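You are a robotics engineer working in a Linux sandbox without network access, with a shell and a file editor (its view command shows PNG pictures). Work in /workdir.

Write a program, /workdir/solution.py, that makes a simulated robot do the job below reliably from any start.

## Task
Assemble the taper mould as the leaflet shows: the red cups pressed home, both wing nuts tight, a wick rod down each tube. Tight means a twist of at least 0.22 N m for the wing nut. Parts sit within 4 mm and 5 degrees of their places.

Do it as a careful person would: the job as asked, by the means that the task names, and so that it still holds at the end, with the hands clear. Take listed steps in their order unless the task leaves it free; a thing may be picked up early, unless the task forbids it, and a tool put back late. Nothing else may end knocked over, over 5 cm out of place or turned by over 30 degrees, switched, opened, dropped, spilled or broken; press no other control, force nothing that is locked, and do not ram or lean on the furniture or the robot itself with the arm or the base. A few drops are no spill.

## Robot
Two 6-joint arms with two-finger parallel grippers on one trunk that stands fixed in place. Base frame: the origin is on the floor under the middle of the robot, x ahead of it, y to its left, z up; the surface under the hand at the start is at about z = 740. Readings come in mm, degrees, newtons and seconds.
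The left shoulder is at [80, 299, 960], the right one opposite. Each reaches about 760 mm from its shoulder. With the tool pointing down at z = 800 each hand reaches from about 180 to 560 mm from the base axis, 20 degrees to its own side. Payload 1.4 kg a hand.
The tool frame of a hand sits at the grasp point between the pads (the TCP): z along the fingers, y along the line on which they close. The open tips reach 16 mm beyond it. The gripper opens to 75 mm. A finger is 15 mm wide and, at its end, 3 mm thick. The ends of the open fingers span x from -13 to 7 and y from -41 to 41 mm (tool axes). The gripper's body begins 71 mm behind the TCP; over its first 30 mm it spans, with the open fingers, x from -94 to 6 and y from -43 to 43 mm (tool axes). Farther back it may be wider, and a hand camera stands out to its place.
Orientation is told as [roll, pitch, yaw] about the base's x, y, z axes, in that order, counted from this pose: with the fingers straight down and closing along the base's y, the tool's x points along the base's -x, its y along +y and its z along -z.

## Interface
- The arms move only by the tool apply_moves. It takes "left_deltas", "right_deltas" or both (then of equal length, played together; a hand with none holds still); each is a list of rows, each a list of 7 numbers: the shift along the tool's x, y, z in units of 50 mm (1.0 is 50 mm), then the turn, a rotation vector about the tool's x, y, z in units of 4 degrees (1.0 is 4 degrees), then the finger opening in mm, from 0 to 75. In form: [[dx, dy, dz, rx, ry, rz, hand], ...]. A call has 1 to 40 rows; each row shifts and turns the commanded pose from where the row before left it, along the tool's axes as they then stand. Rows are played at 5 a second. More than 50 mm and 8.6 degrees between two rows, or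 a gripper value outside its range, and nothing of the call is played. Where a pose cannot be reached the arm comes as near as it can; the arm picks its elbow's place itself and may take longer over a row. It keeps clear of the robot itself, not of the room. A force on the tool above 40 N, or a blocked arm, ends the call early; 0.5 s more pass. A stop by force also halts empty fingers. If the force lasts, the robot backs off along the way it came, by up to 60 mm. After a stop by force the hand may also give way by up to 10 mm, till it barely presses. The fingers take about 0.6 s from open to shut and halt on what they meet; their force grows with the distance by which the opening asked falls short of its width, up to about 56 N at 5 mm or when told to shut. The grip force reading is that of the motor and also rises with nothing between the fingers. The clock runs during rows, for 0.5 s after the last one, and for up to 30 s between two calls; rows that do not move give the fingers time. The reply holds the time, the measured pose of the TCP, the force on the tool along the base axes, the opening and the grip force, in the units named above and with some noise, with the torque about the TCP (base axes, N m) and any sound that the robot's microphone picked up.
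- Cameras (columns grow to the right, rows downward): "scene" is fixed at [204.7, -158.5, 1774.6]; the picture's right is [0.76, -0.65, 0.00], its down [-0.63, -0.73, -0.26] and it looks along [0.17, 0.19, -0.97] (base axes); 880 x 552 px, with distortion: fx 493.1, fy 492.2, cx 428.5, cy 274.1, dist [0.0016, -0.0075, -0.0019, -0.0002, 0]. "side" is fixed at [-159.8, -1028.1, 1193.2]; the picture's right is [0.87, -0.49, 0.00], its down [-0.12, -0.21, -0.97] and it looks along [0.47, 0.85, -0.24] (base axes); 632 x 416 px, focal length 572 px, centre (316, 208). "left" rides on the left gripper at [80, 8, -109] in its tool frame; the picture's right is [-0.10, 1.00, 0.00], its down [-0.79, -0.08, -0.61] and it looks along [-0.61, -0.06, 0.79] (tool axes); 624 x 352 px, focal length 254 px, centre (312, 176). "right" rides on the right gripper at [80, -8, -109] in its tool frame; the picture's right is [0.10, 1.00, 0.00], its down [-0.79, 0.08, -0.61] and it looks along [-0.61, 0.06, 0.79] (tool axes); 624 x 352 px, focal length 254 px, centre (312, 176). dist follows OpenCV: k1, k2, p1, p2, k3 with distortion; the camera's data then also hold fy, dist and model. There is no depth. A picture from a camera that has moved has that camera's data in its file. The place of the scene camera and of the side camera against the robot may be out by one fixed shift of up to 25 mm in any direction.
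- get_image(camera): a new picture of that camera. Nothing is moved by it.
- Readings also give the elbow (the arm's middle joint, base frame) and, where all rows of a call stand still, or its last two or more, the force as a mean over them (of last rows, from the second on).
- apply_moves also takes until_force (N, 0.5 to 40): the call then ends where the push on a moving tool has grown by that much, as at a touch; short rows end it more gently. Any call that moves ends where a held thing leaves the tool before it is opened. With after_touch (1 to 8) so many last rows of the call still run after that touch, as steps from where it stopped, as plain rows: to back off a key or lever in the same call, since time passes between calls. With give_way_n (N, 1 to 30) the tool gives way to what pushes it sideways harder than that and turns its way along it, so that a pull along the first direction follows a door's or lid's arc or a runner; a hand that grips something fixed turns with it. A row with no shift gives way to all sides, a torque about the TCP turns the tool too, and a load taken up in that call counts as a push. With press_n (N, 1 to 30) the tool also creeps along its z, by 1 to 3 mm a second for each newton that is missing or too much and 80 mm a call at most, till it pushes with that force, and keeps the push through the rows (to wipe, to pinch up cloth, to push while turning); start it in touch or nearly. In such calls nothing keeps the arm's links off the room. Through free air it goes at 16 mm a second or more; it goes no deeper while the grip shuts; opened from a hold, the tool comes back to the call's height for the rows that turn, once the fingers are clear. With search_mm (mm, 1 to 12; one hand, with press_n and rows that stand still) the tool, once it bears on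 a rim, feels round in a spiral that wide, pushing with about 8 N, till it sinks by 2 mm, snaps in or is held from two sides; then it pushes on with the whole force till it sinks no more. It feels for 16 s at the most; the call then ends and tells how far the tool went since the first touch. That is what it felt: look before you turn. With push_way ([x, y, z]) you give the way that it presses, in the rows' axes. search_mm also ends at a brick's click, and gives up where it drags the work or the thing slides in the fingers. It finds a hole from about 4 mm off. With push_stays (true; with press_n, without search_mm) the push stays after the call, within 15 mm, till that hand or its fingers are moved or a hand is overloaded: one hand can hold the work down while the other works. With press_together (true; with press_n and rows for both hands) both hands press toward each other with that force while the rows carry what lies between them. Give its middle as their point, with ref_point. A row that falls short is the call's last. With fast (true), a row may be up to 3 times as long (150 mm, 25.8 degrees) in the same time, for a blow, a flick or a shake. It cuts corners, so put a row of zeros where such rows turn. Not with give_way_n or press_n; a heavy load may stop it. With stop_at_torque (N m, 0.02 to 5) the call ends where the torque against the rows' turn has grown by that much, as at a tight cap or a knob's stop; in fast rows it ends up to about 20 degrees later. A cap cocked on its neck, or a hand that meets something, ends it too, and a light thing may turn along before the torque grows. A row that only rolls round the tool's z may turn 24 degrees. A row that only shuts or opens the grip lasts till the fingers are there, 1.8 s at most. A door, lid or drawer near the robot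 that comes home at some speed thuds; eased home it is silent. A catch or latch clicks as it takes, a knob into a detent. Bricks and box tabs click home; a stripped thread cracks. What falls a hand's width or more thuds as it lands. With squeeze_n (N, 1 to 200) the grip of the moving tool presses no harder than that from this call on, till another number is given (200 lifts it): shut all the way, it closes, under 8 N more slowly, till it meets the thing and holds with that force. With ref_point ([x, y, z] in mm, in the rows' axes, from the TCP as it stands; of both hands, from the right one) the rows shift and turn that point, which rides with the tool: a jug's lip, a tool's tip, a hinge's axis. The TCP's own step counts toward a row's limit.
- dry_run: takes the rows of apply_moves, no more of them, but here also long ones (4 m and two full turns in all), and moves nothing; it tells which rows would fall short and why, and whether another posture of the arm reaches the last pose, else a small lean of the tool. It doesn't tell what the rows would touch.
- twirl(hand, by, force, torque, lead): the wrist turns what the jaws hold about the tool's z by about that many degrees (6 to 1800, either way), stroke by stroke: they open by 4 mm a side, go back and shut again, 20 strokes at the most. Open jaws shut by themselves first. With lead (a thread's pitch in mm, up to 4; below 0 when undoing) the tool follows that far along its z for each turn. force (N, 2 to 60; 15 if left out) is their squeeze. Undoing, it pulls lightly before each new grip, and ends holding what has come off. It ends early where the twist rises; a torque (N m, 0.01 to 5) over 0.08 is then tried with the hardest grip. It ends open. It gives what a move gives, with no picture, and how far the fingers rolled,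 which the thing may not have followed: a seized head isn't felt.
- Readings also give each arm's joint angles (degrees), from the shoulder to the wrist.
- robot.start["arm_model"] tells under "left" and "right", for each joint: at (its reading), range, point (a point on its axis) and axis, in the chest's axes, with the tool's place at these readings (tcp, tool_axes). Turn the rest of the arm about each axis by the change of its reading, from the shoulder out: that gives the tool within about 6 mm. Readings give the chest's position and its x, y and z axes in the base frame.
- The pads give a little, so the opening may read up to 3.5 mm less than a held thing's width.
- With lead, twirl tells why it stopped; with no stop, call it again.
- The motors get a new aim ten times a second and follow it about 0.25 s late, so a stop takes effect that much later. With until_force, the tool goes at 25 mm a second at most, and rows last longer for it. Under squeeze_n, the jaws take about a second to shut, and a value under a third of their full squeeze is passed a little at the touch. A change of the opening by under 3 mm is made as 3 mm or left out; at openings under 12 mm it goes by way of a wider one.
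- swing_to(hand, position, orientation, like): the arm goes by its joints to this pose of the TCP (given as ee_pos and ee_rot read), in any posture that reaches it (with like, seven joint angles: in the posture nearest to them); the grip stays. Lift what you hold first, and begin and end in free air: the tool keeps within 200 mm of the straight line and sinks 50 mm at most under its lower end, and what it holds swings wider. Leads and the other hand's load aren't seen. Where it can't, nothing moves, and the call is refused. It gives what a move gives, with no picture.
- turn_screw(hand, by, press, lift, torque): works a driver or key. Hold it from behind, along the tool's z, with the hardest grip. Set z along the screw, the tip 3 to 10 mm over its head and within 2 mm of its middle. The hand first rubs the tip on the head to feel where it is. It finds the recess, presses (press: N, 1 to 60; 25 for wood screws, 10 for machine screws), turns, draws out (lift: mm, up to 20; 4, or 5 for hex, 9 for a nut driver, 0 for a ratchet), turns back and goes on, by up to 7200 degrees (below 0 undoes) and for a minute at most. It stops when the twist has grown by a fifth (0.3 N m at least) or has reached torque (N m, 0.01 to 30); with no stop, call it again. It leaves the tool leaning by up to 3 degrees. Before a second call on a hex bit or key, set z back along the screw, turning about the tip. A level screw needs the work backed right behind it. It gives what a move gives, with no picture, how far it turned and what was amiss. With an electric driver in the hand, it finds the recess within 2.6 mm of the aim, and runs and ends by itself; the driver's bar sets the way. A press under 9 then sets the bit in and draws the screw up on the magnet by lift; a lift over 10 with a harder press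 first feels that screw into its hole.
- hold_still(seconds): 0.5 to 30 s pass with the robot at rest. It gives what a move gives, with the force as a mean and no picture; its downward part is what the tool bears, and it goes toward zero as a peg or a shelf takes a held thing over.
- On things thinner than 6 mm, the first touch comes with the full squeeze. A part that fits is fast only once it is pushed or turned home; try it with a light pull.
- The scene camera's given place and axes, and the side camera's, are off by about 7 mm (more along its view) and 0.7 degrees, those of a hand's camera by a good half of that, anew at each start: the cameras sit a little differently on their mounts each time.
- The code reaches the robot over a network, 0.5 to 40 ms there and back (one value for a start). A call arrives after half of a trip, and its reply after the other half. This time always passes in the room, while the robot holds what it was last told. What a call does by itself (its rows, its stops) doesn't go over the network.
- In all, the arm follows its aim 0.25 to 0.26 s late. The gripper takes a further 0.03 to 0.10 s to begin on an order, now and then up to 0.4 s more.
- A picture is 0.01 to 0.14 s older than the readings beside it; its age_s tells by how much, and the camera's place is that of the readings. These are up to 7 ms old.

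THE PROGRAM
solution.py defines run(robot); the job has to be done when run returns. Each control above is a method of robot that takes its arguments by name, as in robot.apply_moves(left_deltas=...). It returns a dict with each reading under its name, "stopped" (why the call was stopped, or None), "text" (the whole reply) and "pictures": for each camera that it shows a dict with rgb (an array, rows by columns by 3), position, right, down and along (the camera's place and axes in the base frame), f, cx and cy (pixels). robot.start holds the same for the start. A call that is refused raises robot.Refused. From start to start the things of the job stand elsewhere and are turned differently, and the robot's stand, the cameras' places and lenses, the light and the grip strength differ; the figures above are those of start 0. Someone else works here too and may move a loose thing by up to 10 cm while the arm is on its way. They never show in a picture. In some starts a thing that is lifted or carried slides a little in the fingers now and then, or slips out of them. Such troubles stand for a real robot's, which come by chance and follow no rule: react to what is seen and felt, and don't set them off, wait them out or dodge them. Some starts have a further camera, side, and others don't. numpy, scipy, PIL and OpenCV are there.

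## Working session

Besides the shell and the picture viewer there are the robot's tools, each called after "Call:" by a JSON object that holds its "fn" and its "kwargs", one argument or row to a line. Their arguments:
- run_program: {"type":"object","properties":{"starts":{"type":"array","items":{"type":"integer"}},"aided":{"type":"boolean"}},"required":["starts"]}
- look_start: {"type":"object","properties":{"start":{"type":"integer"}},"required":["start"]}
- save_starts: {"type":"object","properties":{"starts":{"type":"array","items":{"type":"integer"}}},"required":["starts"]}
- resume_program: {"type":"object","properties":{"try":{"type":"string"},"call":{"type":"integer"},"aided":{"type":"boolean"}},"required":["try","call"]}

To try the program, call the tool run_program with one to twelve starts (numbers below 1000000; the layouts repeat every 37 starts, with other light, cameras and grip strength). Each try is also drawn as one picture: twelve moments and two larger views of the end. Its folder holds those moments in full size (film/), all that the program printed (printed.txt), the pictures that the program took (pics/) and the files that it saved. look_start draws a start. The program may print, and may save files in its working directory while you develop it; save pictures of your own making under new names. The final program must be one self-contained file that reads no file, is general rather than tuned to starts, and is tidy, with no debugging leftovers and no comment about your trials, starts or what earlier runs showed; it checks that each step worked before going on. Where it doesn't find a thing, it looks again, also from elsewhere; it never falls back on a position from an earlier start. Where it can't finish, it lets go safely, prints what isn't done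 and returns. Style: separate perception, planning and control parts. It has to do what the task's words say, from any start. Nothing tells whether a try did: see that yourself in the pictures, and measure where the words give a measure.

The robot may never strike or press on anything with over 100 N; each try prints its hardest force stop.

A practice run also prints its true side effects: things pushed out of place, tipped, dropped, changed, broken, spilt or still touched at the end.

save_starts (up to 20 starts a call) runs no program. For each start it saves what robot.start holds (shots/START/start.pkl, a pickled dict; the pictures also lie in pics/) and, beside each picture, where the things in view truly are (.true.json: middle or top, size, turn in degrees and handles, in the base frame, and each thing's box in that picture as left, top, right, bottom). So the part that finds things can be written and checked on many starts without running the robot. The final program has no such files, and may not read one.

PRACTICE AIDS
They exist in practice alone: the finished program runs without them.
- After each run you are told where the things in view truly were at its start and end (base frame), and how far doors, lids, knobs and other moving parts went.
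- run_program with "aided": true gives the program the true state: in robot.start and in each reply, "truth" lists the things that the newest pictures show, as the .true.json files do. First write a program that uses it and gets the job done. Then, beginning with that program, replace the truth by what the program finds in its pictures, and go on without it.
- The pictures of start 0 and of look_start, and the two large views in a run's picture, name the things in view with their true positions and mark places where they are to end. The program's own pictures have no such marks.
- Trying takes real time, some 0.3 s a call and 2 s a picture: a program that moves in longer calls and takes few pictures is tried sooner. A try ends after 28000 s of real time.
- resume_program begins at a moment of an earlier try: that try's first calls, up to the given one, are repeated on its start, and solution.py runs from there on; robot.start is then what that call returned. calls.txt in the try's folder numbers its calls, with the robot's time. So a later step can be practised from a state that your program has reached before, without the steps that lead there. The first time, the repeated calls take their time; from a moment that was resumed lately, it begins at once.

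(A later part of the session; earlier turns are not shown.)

View /workdir/tmp/a.png

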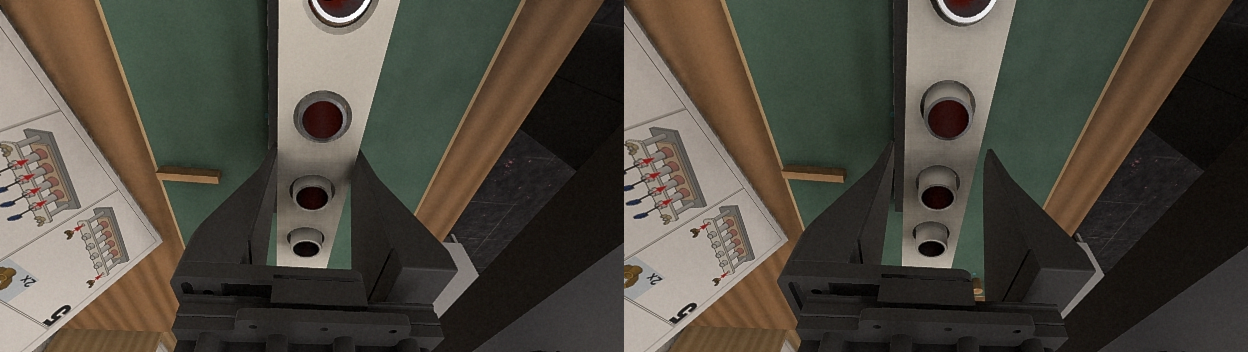

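```bash
cd /workdir/dev; wc -l src/*.py; grep -n "STAGES" src/*.py; grep -n "def " src/n_hand.py
```

```text
   128 src/a_geometry.py
   197 src/b_shapes.py
   188 src/c_kinematics.py
   240 src/d_edges.py
   106 src/e_board.py
   421 src/f_parts.py
   225 src/g_workspace.py
   117 src/h_clearance.py
   483 src/i_plans.py
   236 src/m_arm.py
   336 src/n_hand.py
    85 src/o_nuts.py
   232 src/p_job.py
  2994 total
src/n_hand.py:7:STAGES = {CUP: ((0, 5),), TUBE: ((-3, 3),), PLATE: ((15, 20), (-3, 3.5)), NUT: ((-2, 5),),
src/n_hand.py:229:        for depth, limit in STAGES[kind]:
src/n_hand.py:261:        (depth, limit), = STAGES[TUBE]
src/n_hand.py:281:        if askew or (kind is not TUBE and self.height_over(goal) > STAGES[kind][-1][1] + 1.5):
24:    def __init__(self, arm, workspace, planner):
29:    def slide(self, goal, speed=10.0):
32:    def rise(self, height, speed=12.0):
36:    def leeway(self):
40:    def load(self):
47:    def travel(self, joints, opening=None):
56:    def hover(self, tool, height, opening=None):
59:    def park(self):
64:    def observe(self):
82:    def follow_part(self, view):
91:    def watch(self):
99:    def hold(self, part, grip):
103:    def listen(self):
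109:    def recover(self):
124:    def shut(self, squeeze):
130:    def grasp(self, plan):
155:    def take(self, plan):
160:    def let_go(self, place=None):
169:    def put_down(self, plan):
182:    def foot(self):
186:    def aim(self, goal):
199:    def height_over(self, goal):
204:    def stir(self, goal, radius):
213:    def centre_flag(self, goal):
219:    def draw_back(self):
226:    def stir_in(self, goal):
244:    def twist_down(self, goal, limit, weight):
255:    def hop_in(self, goal):
275:    def lower_in(self, goal):
284:    def press_home(self, cup):
293:    def holds_back(self, goal):
300:    def leave(self, goal, place):
308:    def insert(self, plan):
325:    def press(self, plan, cup):
```

```bash
cd /workdir/dev; cat src/n_hand.py
```

```text
# ======================================================================================================
# Control: handling parts
# ======================================================================================================

SQUEEZE = {CUP: 5, TUBE: 40, PLATE: 45, NUT: 25, ROD: 20}
# A part is lowered in stages: the height over its place that is aimed at, and the one that shows that it is past a rim.
STAGES = {CUP: ((0, 5),), TUBE: ((-3, 3),), PLATE: ((15, 20), (-3, 3.5)), NUT: ((-2, 5),),
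          ROD: ((88, 93), (-3, 3 + ROD_FALL))}
STIRS = (0, 2.0, 3.0, 4.5, 6.0)
HOPS = np.r_[np.zeros((1, 3)), 1.5 * heading(np.arange(3) * 120 * DEG)]  # where a tube is tried, one after the other
CUP_DEPTH = 12.0
PUSHES = (22, 28, 33, 38, 43)  # N, as reckoned from the joints' stiffness
SLID = {CUP: 6.0, TUBE: 4.5, PLATE: 3.0, NUT: 1.0, ROD: 5.0}  # the least shift in the fingers that a picture can tell
TUBE_SLIDE = 30.0  # how far a tube may slide along its length in the fingers
HOPELESS = 5  # the number of failures at which a grip is given up
TOPPLING = 48 * DEG  # a part that is let go more tipped than this has to be found anew
FINGERTIPS = (0, 0, 10)
PARKED = np.array([65, -10, 0, 0, 0, 0]) * DEG


class Hand:
    """An arm at work: it travels, looks, takes parts and puts them down."""

    def __init__(self, arm, workspace, planner):
        self.arm, self.workspace, self.planner = arm, workspace, planner
        self.part = self.grip = self.place = None
        self.parked, self.failures = False, 0

    def slide(self, goal, speed=10.0):
        check(self.arm.follow(self.arm.line(goal), speed))

    def rise(self, height, speed=12.0):
        self.slide(shifted(self.arm.tool, height * EZ), speed)

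    @property
    def leeway(self):
        """How far the held part may stick out beyond where it is thought to be."""
        return TUBE_SLIDE * (self.part.kind is TUBE)

    def load(self):
        """The points that the held part may take up, in the tool's frame."""
        if not self.part:
            return np.zeros((0, 3))
        points = self.part.kind.wires
        return carry(invert(self.grip), points * (1, 1, 1 + self.leeway / abs(points[:, 2]).max()))

    def travel(self, joints, opening=None):
        arm = self.arm
        if not arm.command_known or (arm.rows_played > MOST_ROWS and not self.part):
            arm.anchor()
        width = max(arm.width, opening or 0)
        path = route(arm.model, arm.joints, joints, width, self.load(), self.planner.obstacles())
        self.parked = False
        check(arm.follow(path, 26 if self.part else 34, opening))

    def hover(self, tool, height, opening=None):
        self.travel(raised(self.arm.model, self.arm.model.solve(tool)[0], height), opening)

    def park(self):
        if not self.parked:
            self.travel(PARKED * (SIDES[self.arm.side], 1, 1, 1, 1, 1))
            self.parked = True

    def observe(self):
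        """Takes a picture and learns from it where the arm, what it holds and the other parts are."""
        arm = self.arm
        for _ in range(2):
            view = arm.picture()
            if self.part:
                self.follow_part(view)
                view.hide([carry(arm.tool @ invert(self.grip), piece) for piece in self.part.kind.pieces], 8)
            unhidden = view.free.copy()
            view.hide(self.workspace.pieces_in_mould(), 1)
            if arm.locate(view) and self.workspace.prepare(view, arm.side):
                self.workspace.take_in(view)
                view = copy.copy(view)
                view.free = unhidden
                return view
            check(arm.rest(2))
        return None

    def follow_part(self, view):
        """Takes note if a view shows that the held part has moved in the fingers."""
        kind, frame = self.part.kind, invert(self.grip)
        if self.arm.width < 0.6 * widths(kind, self.grip) - 2:
            self.failures += 1
        fit = fit_held(view, self.arm.model.seat(), kind, frame, self.arm.width)
        if fit.share > 0.55 and norm(carry(fit.frame, kind.vertices) - carry(frame, kind.vertices)).max() > SLID[kind]:
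            self.grip = invert(fit.frame)

    def watch(self):
        """Looks, and gives up the move under way if the held part has shifted too much for its plan."""
        grip = self.grip
        self.observe()
        change = difference(self.grip, grip)
        if norm(change[:3]) > 8 + self.leeway or norm(change[3:]) > 8 * DEG:
            raise Interrupted(f"the {self.part.kind.name} has shifted in the fingers")

    def hold(self, part, grip):
        self.part = self.workspace.held = part
        self.grip, self.failures = grip, 0

    def listen(self):
        """A pop tells that a tube has drawn its cup out of the socket."""
        if self.arm.heard("pop"):
            for place, cup in self.workspace.mounted(CUP).items():
                cup.fast &= self.place not in (place, None)

    def recover(self):
        """Gets back into free air after a move that went wrong."""
        arm = self.arm
        arm.rest(5)
        self.failures += 1
        if self.part and arm.width < 1.2:
            self.part.frame = arm.tool @ invert(self.grip)
            self.workspace.disturb(self.part)
            self.workspace.lose(self.part)
            self.hold(None, None)
        if not self.part and arm.opening < arm.width - 1:
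            arm.rest(opening=arm.width + 2 * RELEASE_ROOM)
        arm.follow(arm.line(shifted(arm.tool, 35 * EZ)), 12)
        self.listen()

    def shut(self, squeeze):
        """Shuts the fingers and gives their opening. A part that shifts between them may stop the first try."""
        if self.arm.rest(opening=0, squeeze_n=squeeze):
            check(self.arm.rest(4))
        return self.arm.width

    def grasp(self, plan):
        arm, part = self.arm, plan.part
        for height in (75.0, 28.0)[part.place is not None:]:
            self.hover(plan.tool, height, plan.opening)
            before, view = part.frame, self.observe()
            if part.place is not None:
                self.workspace.confirm(part, view)
            plan = self.planner.revised(plan, before)
        low = part.place is None and tip_clearance(plan.tool, plan.opening) < 2.5
        arm.settle(shifted(plan.tool, (9 if part.kind is NUT else 16) * EZ), FINGERTIPS, tolerance=1.0, tries=3)
        self.workspace.disturb(part)
        arm.sink(shifted(plan.tool, -(4 if low else 0 if stands(part, ROD) else 1) * EZ), FINGERTIPS, step=3.0)
        width = self.shut(SQUEEZE[part.kind])
        as_meant = -(10 if part.kind is CUP else 5) < width - widths(part.kind, plan.grip) < 4 and width > 1.2
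        somehow = part.kind in (NUT, ROD) and not stands(part, ROD) and width > 6
        if not (as_meant or somehow):
            arm.rest(opening=plan.opening)
            part.checked = False
            if part.place is None:
                self.workspace.lose(part)
            raise Interrupted(f"the fingers shut to {width} mm on the {part.kind.name}")
        self.workspace.parts.remove(part)
        self.hold(part, displaced(plan.grip, plan.tool, arm.tool))
        self.place, part.place, self.failures = part.place, None, 0 if as_meant else HOPELESS

    def take(self, plan):
        self.grasp(plan)
        self.observe()
        self.rise(lift_height(self.part))

    def let_go(self, place=None):
        arm, part = self.arm, self.part
        part.frame, part.views, part.place = arm.tool @ invert(self.grip), [], place
        part.checked, part.doubts = False, 0
        check(arm.rest(opening=max(widths(part.kind, self.grip), arm.width) + 2 * RELEASE_ROOM))
        self.workspace.parts.append(part)
        self.hold(None, None)
        return part

    def put_down(self, plan):
        self.hover(plan.goal @ self.grip, lift_height(Part(self.part.kind, plan.goal)))
        self.watch()
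        self.arm.settle(shifted(plan.goal, 10 * EZ) @ self.grip, tolerance=1.5, tries=1)
        self.arm.sink(shifted(plan.goal, -2.5 * EZ) @ self.grip)
        self.planner.used_rests.append(plan.goal)
        part = self.let_go()
        self.workspace.disturb(part)
        if unrest(part.kind, part.frame) > TOPPLING:
            self.workspace.lose(part)
        part.frame = lowered(part.kind, levelled(part.kind, part.frame))
        self.rise(30)

    def foot(self):
        """The middle of the held part's lower end, in the tool's frame."""
        return carry(invert(self.grip), self.part.kind.vertices[:, 2].min() * EZ)

    def aim(self, goal):
        """Brings the held part right above its place."""
        arm, height = self.arm, ENTRY[self.part.kind]
        self.hover(goal @ self.grip, height + 6 + self.leeway)
        self.watch()
        if self.leeway:
            self.slide(shifted(goal, (height + 4) * EZ) @ self.grip)
        for _ in range(2):
            arm.settle(shifted(goal, height * EZ) @ self.grip, self.foot())
            self.watch()
            if arm.miss(shifted(goal, height * EZ) @ self.grip, self.foot()) < 1.0:
                break

    def height_over(self, goal):
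        """How much of the way down to a pose the held part still has to go, at its highest corner."""
        ends = self.part.kind.vertices * (1, 1, 0) * (self.part.kind is PLATE)
        return (carry(self.arm.tool @ invert(self.grip), ends) - carry(goal, ends))[:, 2].max()

    def stir(self, goal, radius):
        """Rubs the held part round on the rim that it bears on, so that it drops in."""
        angles = np.linspace(0, 3 * np.pi, 32)
        radii = radius * np.interp(angles, np.array([0, 0.4, 2.4, 3]) * np.pi, [0, 1, 1, 0])
        steps = np.zeros((len(angles), 6))
        steps[:, :3] = radii[:, None] * heading(angles) + (self.height_over(goal) - 0.7) * EZ
        steps[:, 5] = (self.part.kind is PLATE) * radii * np.sin(2.5 * angles) / STUDS[1]
        self.arm.creep(nudged(goal, steps) @ self.grip, self.foot(), weight=1.6)

    def centre_flag(self, goal):
        """Brings the held rod's flag right over its tube, since one that slides in off the middle turns."""
        tool = shifted(goal, 11 * EZ) @ self.grip
        self.arm.sink(tool, self.foot(), 8.0)
        self.arm.settle(tool, FINGERTIPS, tolerance=1.0, tries=2)

    def draw_back(self):
        """Lifts the held rod till the fingertips are out of its tube, where they would jam as they open."""
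        for _ in range(4):
            lack = TUBE_TOP + 0.5 - carry(self.arm.tool, FINGER_PAD)[:, 2].min()
            if lack > 0:
                self.arm.creep(shifted(self.arm.tool, (lack + 1) * EZ)[None], FINGERTIPS)

    def stir_in(self, goal):
        """Lowers the held part into its place, and feels for the way wherever it sticks. Tells whether that worked."""
        kind = self.part.kind
        for depth, limit in STAGES[kind]:
            if kind is ROD and depth < 0:
                self.centre_flag(goal)
            for radius in STIRS:
                if radius:
                    self.stir(goal, radius)
                self.arm.sink(shifted(goal, depth * EZ) @ self.grip, self.foot(), 4.0 if kind is ROD else 2.0)
                if self.height_over(goal) > limit and radius > 2 and kind is CUP:
                    check(self.arm.push(2.5 * radius, self.foot()))
                if self.height_over(goal) < limit:
                    break
            else:
                return False
        return True

    def twist_down(self, goal, limit, weight):
        """Twists the held tube to and fro under a light weight, unless it is within this height of its place already.

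        Tells whether it is then.
        """
        if self.height_over(goal) > limit:
            steps = np.zeros((13, 6))
            steps[:, 2], steps[:, 5] = self.height_over(goal) - 1.5, 8 * DEG * np.sin(np.arange(13) * np.pi / 3)
            self.arm.creep(nudged(goal, steps) @ self.grip, self.foot(), weight)
        return self.height_over(goal) < limit

    def hop_in(self, goal):
        """Dips the held tube into its cup, and lifts it again where it meets the rim. Tells whether it went in.

        It is never forced, since it would wedge in the cup or swing in the fingers. Where it meets the rim or the
        bottom early, it sticks out of the fingers farther than was thought.
        """
        (depth, limit), = STAGES[TUBE]
        for aim in shifted(goal, HOPS):
            self.arm.dip(shifted(aim, CUP_DEPTH * EZ) @ self.grip, self.foot(), 6.0)
            entered = self.twist_down(aim, CUP_DEPTH - 2.7, 0.5)
            if entered:
                self.arm.sink(shifted(aim, depth * EZ) @ self.grip, self.foot(), 2.0)
                if self.twist_down(aim, limit, 2.0):
                    return True
            self.grip = shifted(self.grip, max(self.height_over(aim) - (0 if entered else CUP_DEPTH), 0) * EZ)
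            self.slide(shifted(aim, ENTRY[TUBE] * EZ) @ self.grip)
            self.watch()
        self.failures = HOPELESS
        return False

    def lower_in(self, goal):
        kind = self.part.kind
        if not (self.hop_in if kind is TUBE else self.stir_in)(goal):
            raise Interrupted(f"the {kind.name} doesn't go in")
        self.observe()
        askew = angle_between(axis_of(self.arm.tool @ invert(self.grip)), EZ) > 12 * DEG
        if askew or (kind is not TUBE and self.height_over(goal) > STAGES[kind][-1][1] + 1.5):
            raise Interrupted(f"the {kind.name} has given way in the fingers")

    def press_home(self, cup):
        """Pushes the held cup, or the tube in it, down with growing force till the cup snaps in."""
        self.shut(45)
        for force in PUSHES:
            stopped = cup.fast or self.arm.push(force, self.foot(), aslant=0.3)
            cup.fast |= self.arm.heard("snap")
            if stopped:
                break

    def holds_back(self, goal):
        """Whether the held part stays in its place under a light pull."""
        self.arm.creep(shifted(goal, np.array([[2], [4], [6], [8]]) * EZ) @ self.grip, self.foot())
        height = self.height_over(goal)
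        self.arm.sink(goal @ self.grip, self.foot())
        return height < 3.5

    def leave(self, goal, place):
        """Lets go of a part that is in its place, and checks that it stays there."""
        part = self.let_go(place)
        part.frame = goal
        self.rise(30)
        self.listen()
        self.workspace.confirm(part, self.observe())

    def insert(self, plan):
        self.place = plan.place
        self.aim(plan.goal)
        self.arm.heard("snap")
        self.lower_in(plan.goal)
        self.listen()
        if self.part.kind in (CUP, TUBE):
            cup = self.workspace.mounted(CUP)[plan.place] if self.part.kind is TUBE else self.part
            cup.fast |= self.arm.heard("snap")
            if not cup.fast and slant(self.arm.tool) < 35 * DEG:
                self.press_home(cup)
        if self.part.kind is ROD:
            self.draw_back()
            self.part.fast = plan.for_good
        self.planner.used_rests = []
        self.leave(plan.goal, plan.place)

    def press(self, plan, cup):
        """Grips a cup that sits in its socket, or the tube in it, and presses it home.

        One that doesn't snap under the hardest push may have been home already.
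        """
        goal, place = plan.part.frame, cup.place
        self.grasp(plan)
        self.press_home(cup)
        cup.fast = cup.fast or (self.height_over(goal) < 2.5 and (self.part is not cup or self.holds_back(goal)))
        if not cup.fast:
            raise Interrupted("the cup doesn't go home")
        self.leave(goal, place)
```

```bash
cd /workdir/dev; cat src/g_workspace.py; cat src/p_job.py
```

```text
# ======================================================================================================
# Perception: what is known of the table
# ======================================================================================================

SEATED = 0.6  # the share of its outline that a rod or a nut shows at least when it sits right
MOST_ROD_TURN = 3.5 * DEG
ON_THE_THREAD = np.outer(np.linspace(THREAD_END - THREAD_START, 0, 4), EZ)
ON_THE_RIM = 6.5 * heading(np.arange(8) * np.pi / 4) + 7.3 * EZ
COCKED = pose(about(EZ, np.arange(24) * 30 * DEG) @ about(EX, np.repeat([30, 50], 12) * DEG), 5 * EZ)


class Interrupted(Exception):
    """A step didn't go as planned."""


class Workspace:
    """The parts that lie about or sit in the mould, kept up to date from every picture."""

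    def __init__(self, board, random):
        self.random, self.platform = random, carry(invert(board), PLATFORM)
        self.parts, self.held, self.leaflet, self.views, self.mat_colours = [], None, None, [], {}
        self.lost = {kind: MAT_TOP * EZ for kind in KINDS}  # where to begin a search that is due
        self.sought = None  # the kind that is being searched for

    def loose(self, kind):
        return [part for part in self.parts if part.kind is kind and part.place is None]

    def mounted(self, kind):
        return {part.place: part for part in self.parts if part.kind is kind and part.place is not None}

    def slack(self):
        return [part for part in self.parts if part.slack]

    def free_places(self, kind):
        return [place for place in range(kind.count) if place not in self.mounted(kind)]

    def missing(self, kind):
        return sum(part.kind is kind and not part.doubtful for part in self.parts + [self.held] if part) < kind.count

    def lose(self, part):
        self.lost[part.kind] = part.middle
        if part in self.parts:
            self.parts.remove(part)

    def pieces(self, but=None):
        return [piece for part in self.parts if part is not but for piece in part.pieces]

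    def pieces_in_mould(self):
        return [piece for part in self.parts if part.place is not None for piece in part.pieces]

    def screens(self, but=None):
        return np.r_[FIXED_SCREENS, bounds(self.pieces(but), -1)]

    def prepare(self, view, camera):
        """Readies a view for judging colours. Tells whether that worked."""
        colour = mat_colour(view)
        view.mat_colour = self.mat_colours[camera] = self.mat_colours.get(camera) if colour is None else colour
        if view.mat_colour is not None and self.leaflet is None:
            self.leaflet = find_leaflet(view)
        view.hide((self.leaflet or []) + [self.platform], 4)
        return view.mat_colour is not None

    def disturb(self, part):
        """Forgets the pictures so far, as a part may have moved since."""
        self.views, part.views, part.sharp = [], [], False

    def take_in(self, view):
        """Drops the parts that a new view belies, and adds those that it shows besides."""
        self.views = self.views[-15:] + [view]
        for part in [part for part in self.parts if part.place is None]:
            share, quality = evidence(view, part, self.screens(part))
            if share > 0.5 and quality < 0.5 and outline_share(view, part, self.screens(part)) > 0.36:
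                quality = 0.5
            closest = all(view.scale(part.middle) > 1.2 * other.scale(part.middle) for other in part.views)
            if share > 0.6 and quality < (0.5 if closest else 0.4 if view.scale(part.middle) > 1.1 else 0.15):
                self.lose(part)
            elif share > 0.5 and quality > 0.4:
                self._add_view(part, view)
        self._find_mounted(view)
        self._consider(Part(PLATE, resting_plate()), view)
        for frame in standing_rods(view):
            self._consider(Part(ROD, frame), view)
        for kind in KINDS:
            if self._expects(kind) and (kind is not PLATE or kind is self.sought):
                self._seek(kind, view)
        for frame in standing_tubes(view):
            self._consider(Part(TUBE, frame), view)

    def _expects(self, kind):
        """Whether a further part of a kind may lie about. One that seems to be known may yet prove a mistake."""
        held = self.held is not None and self.held.kind is kind
        return self.missing(kind) if kind is PLATE else len(self.mounted(kind)) + held < kind.count

    def _seek(self, kind, view):
        tried, area = [], SEARCH_AREA if kind is self.sought else WORK_AREA
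        for _ in range(10):
            known = self.pieces() + POSTS + [BASE, BLOCK] * (kind in (TUBE, PLATE))
            fresh = [pixel for pixel in blobs(view, kind, known, area) if all(norm(pixel - old) > 3 for old in tried)]
            if not fresh:
                return
            tried.append(fresh[0])
            frame = search_pose(kind, [view], pos(view.camera), view.ray(fresh[0]), self.screens(), self.random)
            self._consider(Part(kind, frame), view)

    def _consider(self, part, view):
        if not self._expects(part.kind) or any(norm(other.middle - part.middle) < 20 for other in self.parts):
            return
        screens = self.screens()
        share, quality = evidence(view, part, screens)
        if part.kind is PLATE and share > 0.35:  # on its edge, it shows more by its outline than by its colour
            outline = outline_share(view, part, screens)
            quality = (outline > 0.3) * max(quality, min(2 * quality, outline + 0.1))
        if share > 0.35 and quality > 0.5:
            for other in self.views:
                share, quality = evidence(other, part, screens)
                if other is view or (share > 0.5 and quality > 0.4):
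                    self._add_view(part, other)
            turn_top_up(part)
            self.parts.append(part)

    @staticmethod
    def _add_view(part, view):
        """Keeps the three views that tell most: close ones, and those from other sides."""
        left, part.views, part.sharp = part.views + [view], [], False
        while left and len(part.views) < 3:
            def worth(candidate):
                apart = [angle_between(pos(candidate.camera) - part.middle, pos(kept.camera) - part.middle)
                         for kept in part.views]
                return candidate.scale(part.middle) * (0.4 + min(apart + [0.6]))
            part.views.append(left.pop(int(np.argmax([worth(candidate) for candidate in left]))))

    def _fit_seated(self, part, seats, views):
        """The best fit of a nut or a rod at any turn and at one of these offsets from its place."""
        screens, points = self.screens(part), pos(PLACES[part.kind][part.place]) + seats
        frames = pose(about(EZ, np.arange(0, 180, 5) * DEG)[:, None], points).reshape(-1, 4, 4)
        scores = sum(Patch(view, part.kind, part.middle, screens).scores(frames) for view in views)
        doubt = spread((0.6, 0.6, 1.5), (1, 1, 5))
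        return fit_part(Part(part.kind, part.frame, views), frames[np.argsort(-scores)[:12]], doubt, screens)

    def _shown_in_place(self, part, view):
        """How much of a mounted part a view should show, and how well its colour and its outline do show there.

        Takes note of how a nut or a rod is turned, how high a nut stands, and how a cup or a rod has caught on a rim.
        """
        screens = self.screens(part)
        if part.kind is CUP and not part.fast and view.shows(part.middle):
            seated = replace(part, frame=PLACES[CUP][part.place], views=[view])
            cocked = fit_part(seated, seated.frame @ COCKED, spread((3, 3, 1.5), 10), screens)
            part.frame = cocked.frame if cocked.share > outline_share(view, seated, screens) + 0.22 else seated.frame
        if part.kind in (NUT, ROD) and view.shows(part.middle):
            place, views = pos(PLACES[part.kind][part.place]), part.views[-2:] + [view]
            if part.kind is NUT:
                fit = self._fit_seated(part, ON_THE_THREAD, [view])
                place = np.r_[place[:2], np.clip(pos(fit.frame)[2], THREAD_END, THREAD_START)]
            else:
                fit, caught = (self._fit_seated(part, seats, views) for seats in (np.zeros((1, 3)), ON_THE_RIM))
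                if caught.share > fit.share + 0.1:
                    fit, place = caught, pos(caught.frame)
                part.views, part.sharp = views, True
            part.frame = aligned(part.kind, pose(about(EZ, yaw_of(fit.frame)), place), part.frame)
        return *evidence(view, part, screens), outline_share(view, part, screens)

    def confirm(self, part, view):
        """Checks in a view that a part sits in its place, and that the flag of a rod stands crosswise."""
        part.checked = False
        share, quality, outline = (0, 0, 0) if view is None else self._shown_in_place(part, view)
        if share > 0.3:
            if quality < 0.2 and outline < 0.3:
                self.lose(part)
                raise Interrupted(f"the {part.kind.name} isn't in its place")
            turned = part.kind is ROD and part.fast and abs(np.sin(yaw_of(part.frame))) > np.sin(MOST_ROD_TURN)
            caught = part.kind in (CUP, ROD) and norm(pos(part.frame) - pos(PLACES[part.kind][part.place])) > 3
            loose = part.kind is ROD or (part.kind is NUT and pos(part.frame)[2] > THREAD_START - 3)
            part.checked = not (turned or caught or (loose and outline < SEATED))
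            part.doubts = 0 if part.checked else part.doubts + 1

    def _find_mounted(self, view):
        """Looks in their places for missing parts of the kind whose turn it is."""
        for kind in [kind for kind in ORDER if self.free_places(kind)][:1]:
            for place in self.free_places(kind):
                part = Part(kind, PLACES[kind][place], place=place, checked=True)
                if (self.missing(kind) or kind is ROD) and view.shows(part.middle) and view.scale(part.middle) > 0.7:
                    share, quality, outline = self._shown_in_place(part, view)
                    if share > (0.3 if kind is PLATE else 0.55) and min(quality, outline) > 0.55:
                        self.parts.append(part)

    def sharpen(self, part):
        """Finds a loose part's pose as well as its views allow."""
        kind, screens, before = part.kind, self.screens(part), part.frame
        if part.sharp or not part.views or part not in self.parts:
            return
        if stands(part, ROD):
            starts, doubt = [pose(swing(axis_of(before), EZ) @ rot(before), pos(before))], spread(2, (0.2, 0.2, 10))
        else:
            starts = [before] if stands(part, TUBE) or kind is PLATE else self._likely_poses(part, screens)
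            resting = unrest(kind, starts[0]) < {NUT: 0, ROD: 3.5, PLATE: 1.5}.get(kind, 9) * DEG
            starts = [lowered(kind, levelled(kind, starts[0]))] if resting else starts
            doubt = spread((3, 3, 0.3), (0.2, 0.2, 8)) if resting else spread((2, 2, 1.5), 8)
        if kind is TUBE and not stands(part, TUBE):
            starts = [fit_lying_tube(part, starts + [before], screens)]
        fit = fit_part(part, [aligned(kind, start, before) for start in starts], doubt, screens)
        part.frame, part.sharp, part.clarity = aligned(kind, fit.frame, before), True, fit.found / max(fit.sought, 30)
        if kind is CUP:
            turn_top_up(part)
        self.parts = [other for other in self.parts
                      if other is part or other not in self.loose(kind) or other.overlap(part) < 0.3]

    def refit_plate(self, plate, views):
        """Finds from these views how the guide plate lies or leans. Drops it if they don't bear it out."""
        plate.views = views
        fit = fit_fallen_plate(plate, self.screens(plate))
        plate.frame, plate.sharp, plate.clarity = fit.frame, False, fit.share
        self.parts = [part for part in self.parts if part.kind is not PLATE] + [plate] * (fit.share > 0.3)

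    def clearest(self, kind):
        """The loose parts of a kind, their poses sharpened. Of too many, the least clear ones are left out."""
        for part in self.loose(kind):
            self.sharpen(part)
        return sorted(self.loose(kind), key=lambda part: -part.clarity)[:len(self.free_places(kind))]

    def _likely_poses(self, part, screens):
        """The pose that suits the colours best; for a nut, also the best one for each way that it can rest."""
        eye = pos(part.views[0].camera)
        return [search_pose(part.kind, part.views, eye, part.middle - eye, screens, self.random, rests)
                for rests in [None] + [NUT.rests[:1], NUT.rests[1:2], NUT.rests[2:]] * (part.kind is NUT)]
# ======================================================================================================
# The job
# ======================================================================================================

# Where each hand looks first, for the left one: the TCP's place, then the tool's tilt and roll in degrees.
SURVEY = (((-60, 260, 960), 0, 0), ((-20, 300, 960), 0, -90), ((-20, 300, 950), 5, 80), ((-40, 60, 950), 10, 0),
          ((-20, 60, 940), 15, -60), ((-60, 0, 930), 25, 50), ((-40, 150, 920), 0, 10))
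SEARCH_POINTS = np.stack(grid([-160, 0, 150, 280], [-450, -225, 0, 225, 450], [MAT_TOP]), 1)
CLOSE_LOOKS = [175, 220, 290]
MISHAPS = (Interrupted, ValueError, LookupError, cv2.error)  # the latter ones from a fit that finds nothing to hold to
PARDONED = {CUP: 1, TUBE: 1, PLATE: 0, NUT: 1, ROD: 3}  # how often a grip may fail before a new one is preferred


class Job:
    def __init__(self, robot, board):
        self.robot, self.board, self.random = robot, board, np.random.default_rng(0)
        self.workspace = Workspace(self.board, self.random)
        arms = {side: Arm(robot, side, self.board, self.random) for side in SIDES}
        self.planner = Planner(self.workspace, {side: arm.model for side, arm in arms.items()})
        self.hands = {side: Hand(arm, self.workspace, self.planner) for side, arm in arms.items()}
        self.first_looks = [self.overview] + [partial(self.survey, side) for side in SIDES]
        self.vain_searches = Counter()

    def hand(self, side):
        """The hand of a side, with the other one out of its way."""
        for other in self.hands.values():
            if other.arm.side != side:
                other.park()
        return self.hands[side]

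    def overview(self):
        for hand in self.hands.values():
            hand.park()
        view = View(self.robot.get_image(camera="scene")["pictures"]["scene"], invert(self.board))
        for hand in self.hands.values():
            arm = hand.arm
            view.hide(link_pieces(arm.model.shoulder(), chain(arm.model.true_joints(arm.joints))[0]), 4)
            view.hide([carry(arm.tool, piece) for piece in hand_pieces(arm.width) + camera_pieces(arm.model.seat())], 4)
        view.camera = fit_camera([view], board_edges, view.camera, spread(20, 1.5), (10, 6, 3, 3)).frame
        if self.workspace.prepare(view, "scene"):
            self.workspace.take_in(view)

    def survey(self, side):
        hand, mirror = self.hand(side), SIDES[side]
        model = hand.arm.model
        for place, tilt, roll in SURVEY:
            place = np.array(place) * (1, mirror, 1)
            x, y, _ = place - pos(model.shoulder())
            rotation = about(EZ, np.arctan2(y, x)) @ about(EY, -tilt * DEG) @ about(EZ, mirror * roll * DEG)
            hand.travel(raised(model, model.solve(pose(rotation @ FINGERS_DOWN, place))[0]), WIDE_OPEN)
            hand.observe()

    def inspect(self, point, poorness, distances, but=None):
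        """Looks at a point from the best side that a hand can get to, and gives the view."""
        side, joints = self.planner.viewpoint(point, poorness, self.workspace.screens(but), distances)
        if side is None:
            return None
        hand = self.hand(side)
        hand.travel(joints, WIDE_OPEN)
        return hand.observe()

    def examine(self, part):
        """Takes a close look at a part from some other side."""
        way = unit(EZ + 0.7 * heading(self.random.uniform(0, 2 * np.pi)))
        return self.inspect(part.middle, lambda ways: 6 * (1 - ways @ way), CLOSE_LOOKS, part)

    def search(self, kind):
        """Looks for the missing parts of a kind: from high above, where one was last, then all over the table."""
        workspace = self.workspace
        last, workspace.sought = workspace.lost.pop(kind, MAT_TOP * EZ) * (1, 1, 0) + MAT_TOP * EZ, kind
        self.overview()
        for point in [last, *SEARCH_POINTS[np.argsort(norm(SEARCH_POINTS - last))]]:
            workspace.clearest(kind)
            if not workspace.missing(kind):
                break
            way = unit(EZ + 0.3 * heading(self.random.uniform(0, 2 * np.pi)))
            self.inspect(point, lambda ways: 12 * (1 - ways @ way), [270, 330])
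        workspace.sought = None
        self.vain_searches[kind] += workspace.missing(kind)
        if kind is PLATE and workspace.loose(PLATE):
            self.study(workspace.loose(PLATE)[0])
        workspace.lost.pop(kind, None)

    def study(self, plate):
        """Looks at the guide plate from several sides, since it may lean at any angle."""
        ways, views = unit(EZ + 0.6 * heading(yaw_of(plate.frame) + np.array([30, 150, 270]) * DEG)), plate.views[-1:]
        views += [self.inspect(plate.middle, lambda seen: 12 * (1 - seen @ way), [220, 270], plate) for way in ways]
        self.workspace.refit_plate(plate, [view for view in views if view])

    def doubt(self, part):
        """Looks again at a part that can't be taken as it seems to lie. In the end it is sought anew."""
        self.examine(part)
        part.doubts += 1
        if part.doubts > 2:
            self.workspace.lose(part)

    def fetch(self, kind):
        """Takes the part of a kind that is easiest to go on with; a rod that has fallen comes first."""
        for other in KINDS:
            due = other in self.workspace.lost or (other is kind and not self.workspace.loose(kind))
            if due and self.workspace.missing(other):
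                self.search(other)
        if not self.workspace.free_places(kind) or self.workspace.slack():
            return
        parts = self.workspace.clearest(kind)
        if not parts:
            raise Interrupted(f"a {kind.name} is nowhere to be seen")
        fallen = [part for part in parts if kind is ROD and not stands(part, ROD)]
        taking = self.planner.plan_taking(fallen) if fallen else Taking()
        if not np.isfinite(taking.cost) and len(fallen) < len(parts):
            taking = self.planner.plan_taking([part for part in parts if part not in fallen])
        if not np.isfinite(taking.cost):
            self.doubt(parts[self.random.integers(len(parts))])
            raise Interrupted(f"no way to take a {kind.name}")
        part = taking.part
        if part.ambiguous and part.doubts < 4:
            way = unit(axis_of(part.frame) + 0.2 * part.doubts * self.random.normal(size=3))
            part.doubts += 1
            self.inspect(part.middle, lambda ways: 12 * (1 - abs(ways @ way)), CLOSE_LOOKS, part)
        else:
            self.hand(taking.side).take(taking)

    def put(self, hand):
        """Puts a held part into its place, or down for a new grip if it has to be or if this grip fails."""
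        side, part = hand.arm.side, hand.part
        handicap = 4 * REGRIP_COST * max(hand.failures - PARDONED[part.kind], part.ambiguous)
        putting = self.planner.plan_putting(side, part, hand.grip, handicap) if hand.failures < HOPELESS else Putting()
        if not np.isfinite(putting.cost):
            hand.put_down(self.planner.plan_riddance(side, part, hand.grip))
        elif putting.place is None:
            hand.put_down(putting)
        else:
            hand.insert(putting)

    def press(self, cup):
        taking = self.planner.plan_pressing(self.workspace.mounted(TUBE).get(cup.place, cup))
        if not np.isfinite(taking.cost):
            raise Interrupted("no way to press the cup")
        self.hand(taking.side).press(taking, cup)

    def tighten(self, nut):
        turning = self.planner.plan_turning(nut)
        if not np.isfinite(turning.cost):
            raise Interrupted("no way to turn the nut")
        NutTurner(self.hand(turning.side), nut, turning).run()

    def take_out(self, part):
        """Takes a rod that only waits in a tube, or a part that sits awry."""
        part.fast = False
        taking = self.planner.plan_taking([part])
        if not np.isfinite(taking.cost):
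            raise Interrupted(f"no way to take the {part.kind.name} out")
        self.hand(taking.side).take(taking)

    def step(self, kind):
        """Does the next thing for a kind of part."""
        holders, slack = [hand for hand in self.hands.values() if hand.part], self.workspace.slack()
        unchecked = [part for part in self.workspace.mounted(kind).values() if not part.checked]
        awry = [part for part in unchecked if part.doubts > 1]
        if self.first_looks:
            self.first_looks[0]()
            del self.first_looks[0]
        elif holders:
            self.put(holders[0])
        elif awry:
            self.take_out(awry[0])
        elif unchecked:
            self.workspace.confirm(unchecked[0], self.examine(unchecked[0]))
        elif slack:
            {CUP: self.press, NUT: self.tighten, ROD: self.take_out}[slack[0].kind](slack[0])
        else:
            self.fetch(kind)

    def left(self, kind):
        """How many parts of a kind are still to do."""
        return kind.count - sum(part.checked and not part.slack for part in self.workspace.mounted(kind).values())

    def recover(self, kind):
        """Gets clear after a mishap. One with the guide plate may have upset the tubes."""
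        for hand in self.hands.values():
            if not hand.parked:
                hand.recover()
        for tube in self.workspace.mounted(TUBE).values():
            tube.checked &= kind is not PLATE

    def work(self):
        """Mounts the parts in the leaflet's order, till all are in or one kind has taken too many tries."""
        steps, mishaps = Counter(), Counter()
        while kind := next(filter(self.left, ORDER), None):
            too_long = steps[kind] > 40 + 20 * kind.count or mishaps[kind] > 20 + 6 * kind.count
            if too_long or self.vain_searches[kind] > 3:
                return
            steps[kind] += 1
            try:
                self.step(kind)
            except (*MISHAPS, self.robot.Refused) as mishap:
                print(f"Trying again: {mishap}.")
                mishaps[kind] += 1
                self.recover(kind)

    def end(self):
        """Leaves the hands empty and clear of the work."""
        for hand in sorted(self.hands.values(), key=lambda hand: hand.part is None):
            for _ in range(3):
                try:
                    if hand.part:
                        hand.put_down(self.planner.plan_riddance(hand.arm.side, hand.part, hand.grip))
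                    hand.park()
                except (*MISHAPS, self.robot.Refused):
                    hand.recover()


def look_for_board(robot):
    for camera in ("scene", "scene", "left", "right"):
        board = find_board(robot.get_image(camera=camera)["pictures"][camera])
        if board is not None:
            return board
    return None


def run(robot):
    board = look_for_board(robot)
    if board is None:
        print("Nothing is done: the board with the mould is nowhere to be seen.")
        return
    job = Job(robot, board)
    try:
        job.work()
    finally:
        job.end()
    undone = [f"{job.left(kind)} x {kind.name}" for kind in ORDER if job.left(kind)]
    print("Not done: " + ", ".join(undone) if undone else "The mould is assembled.")
```

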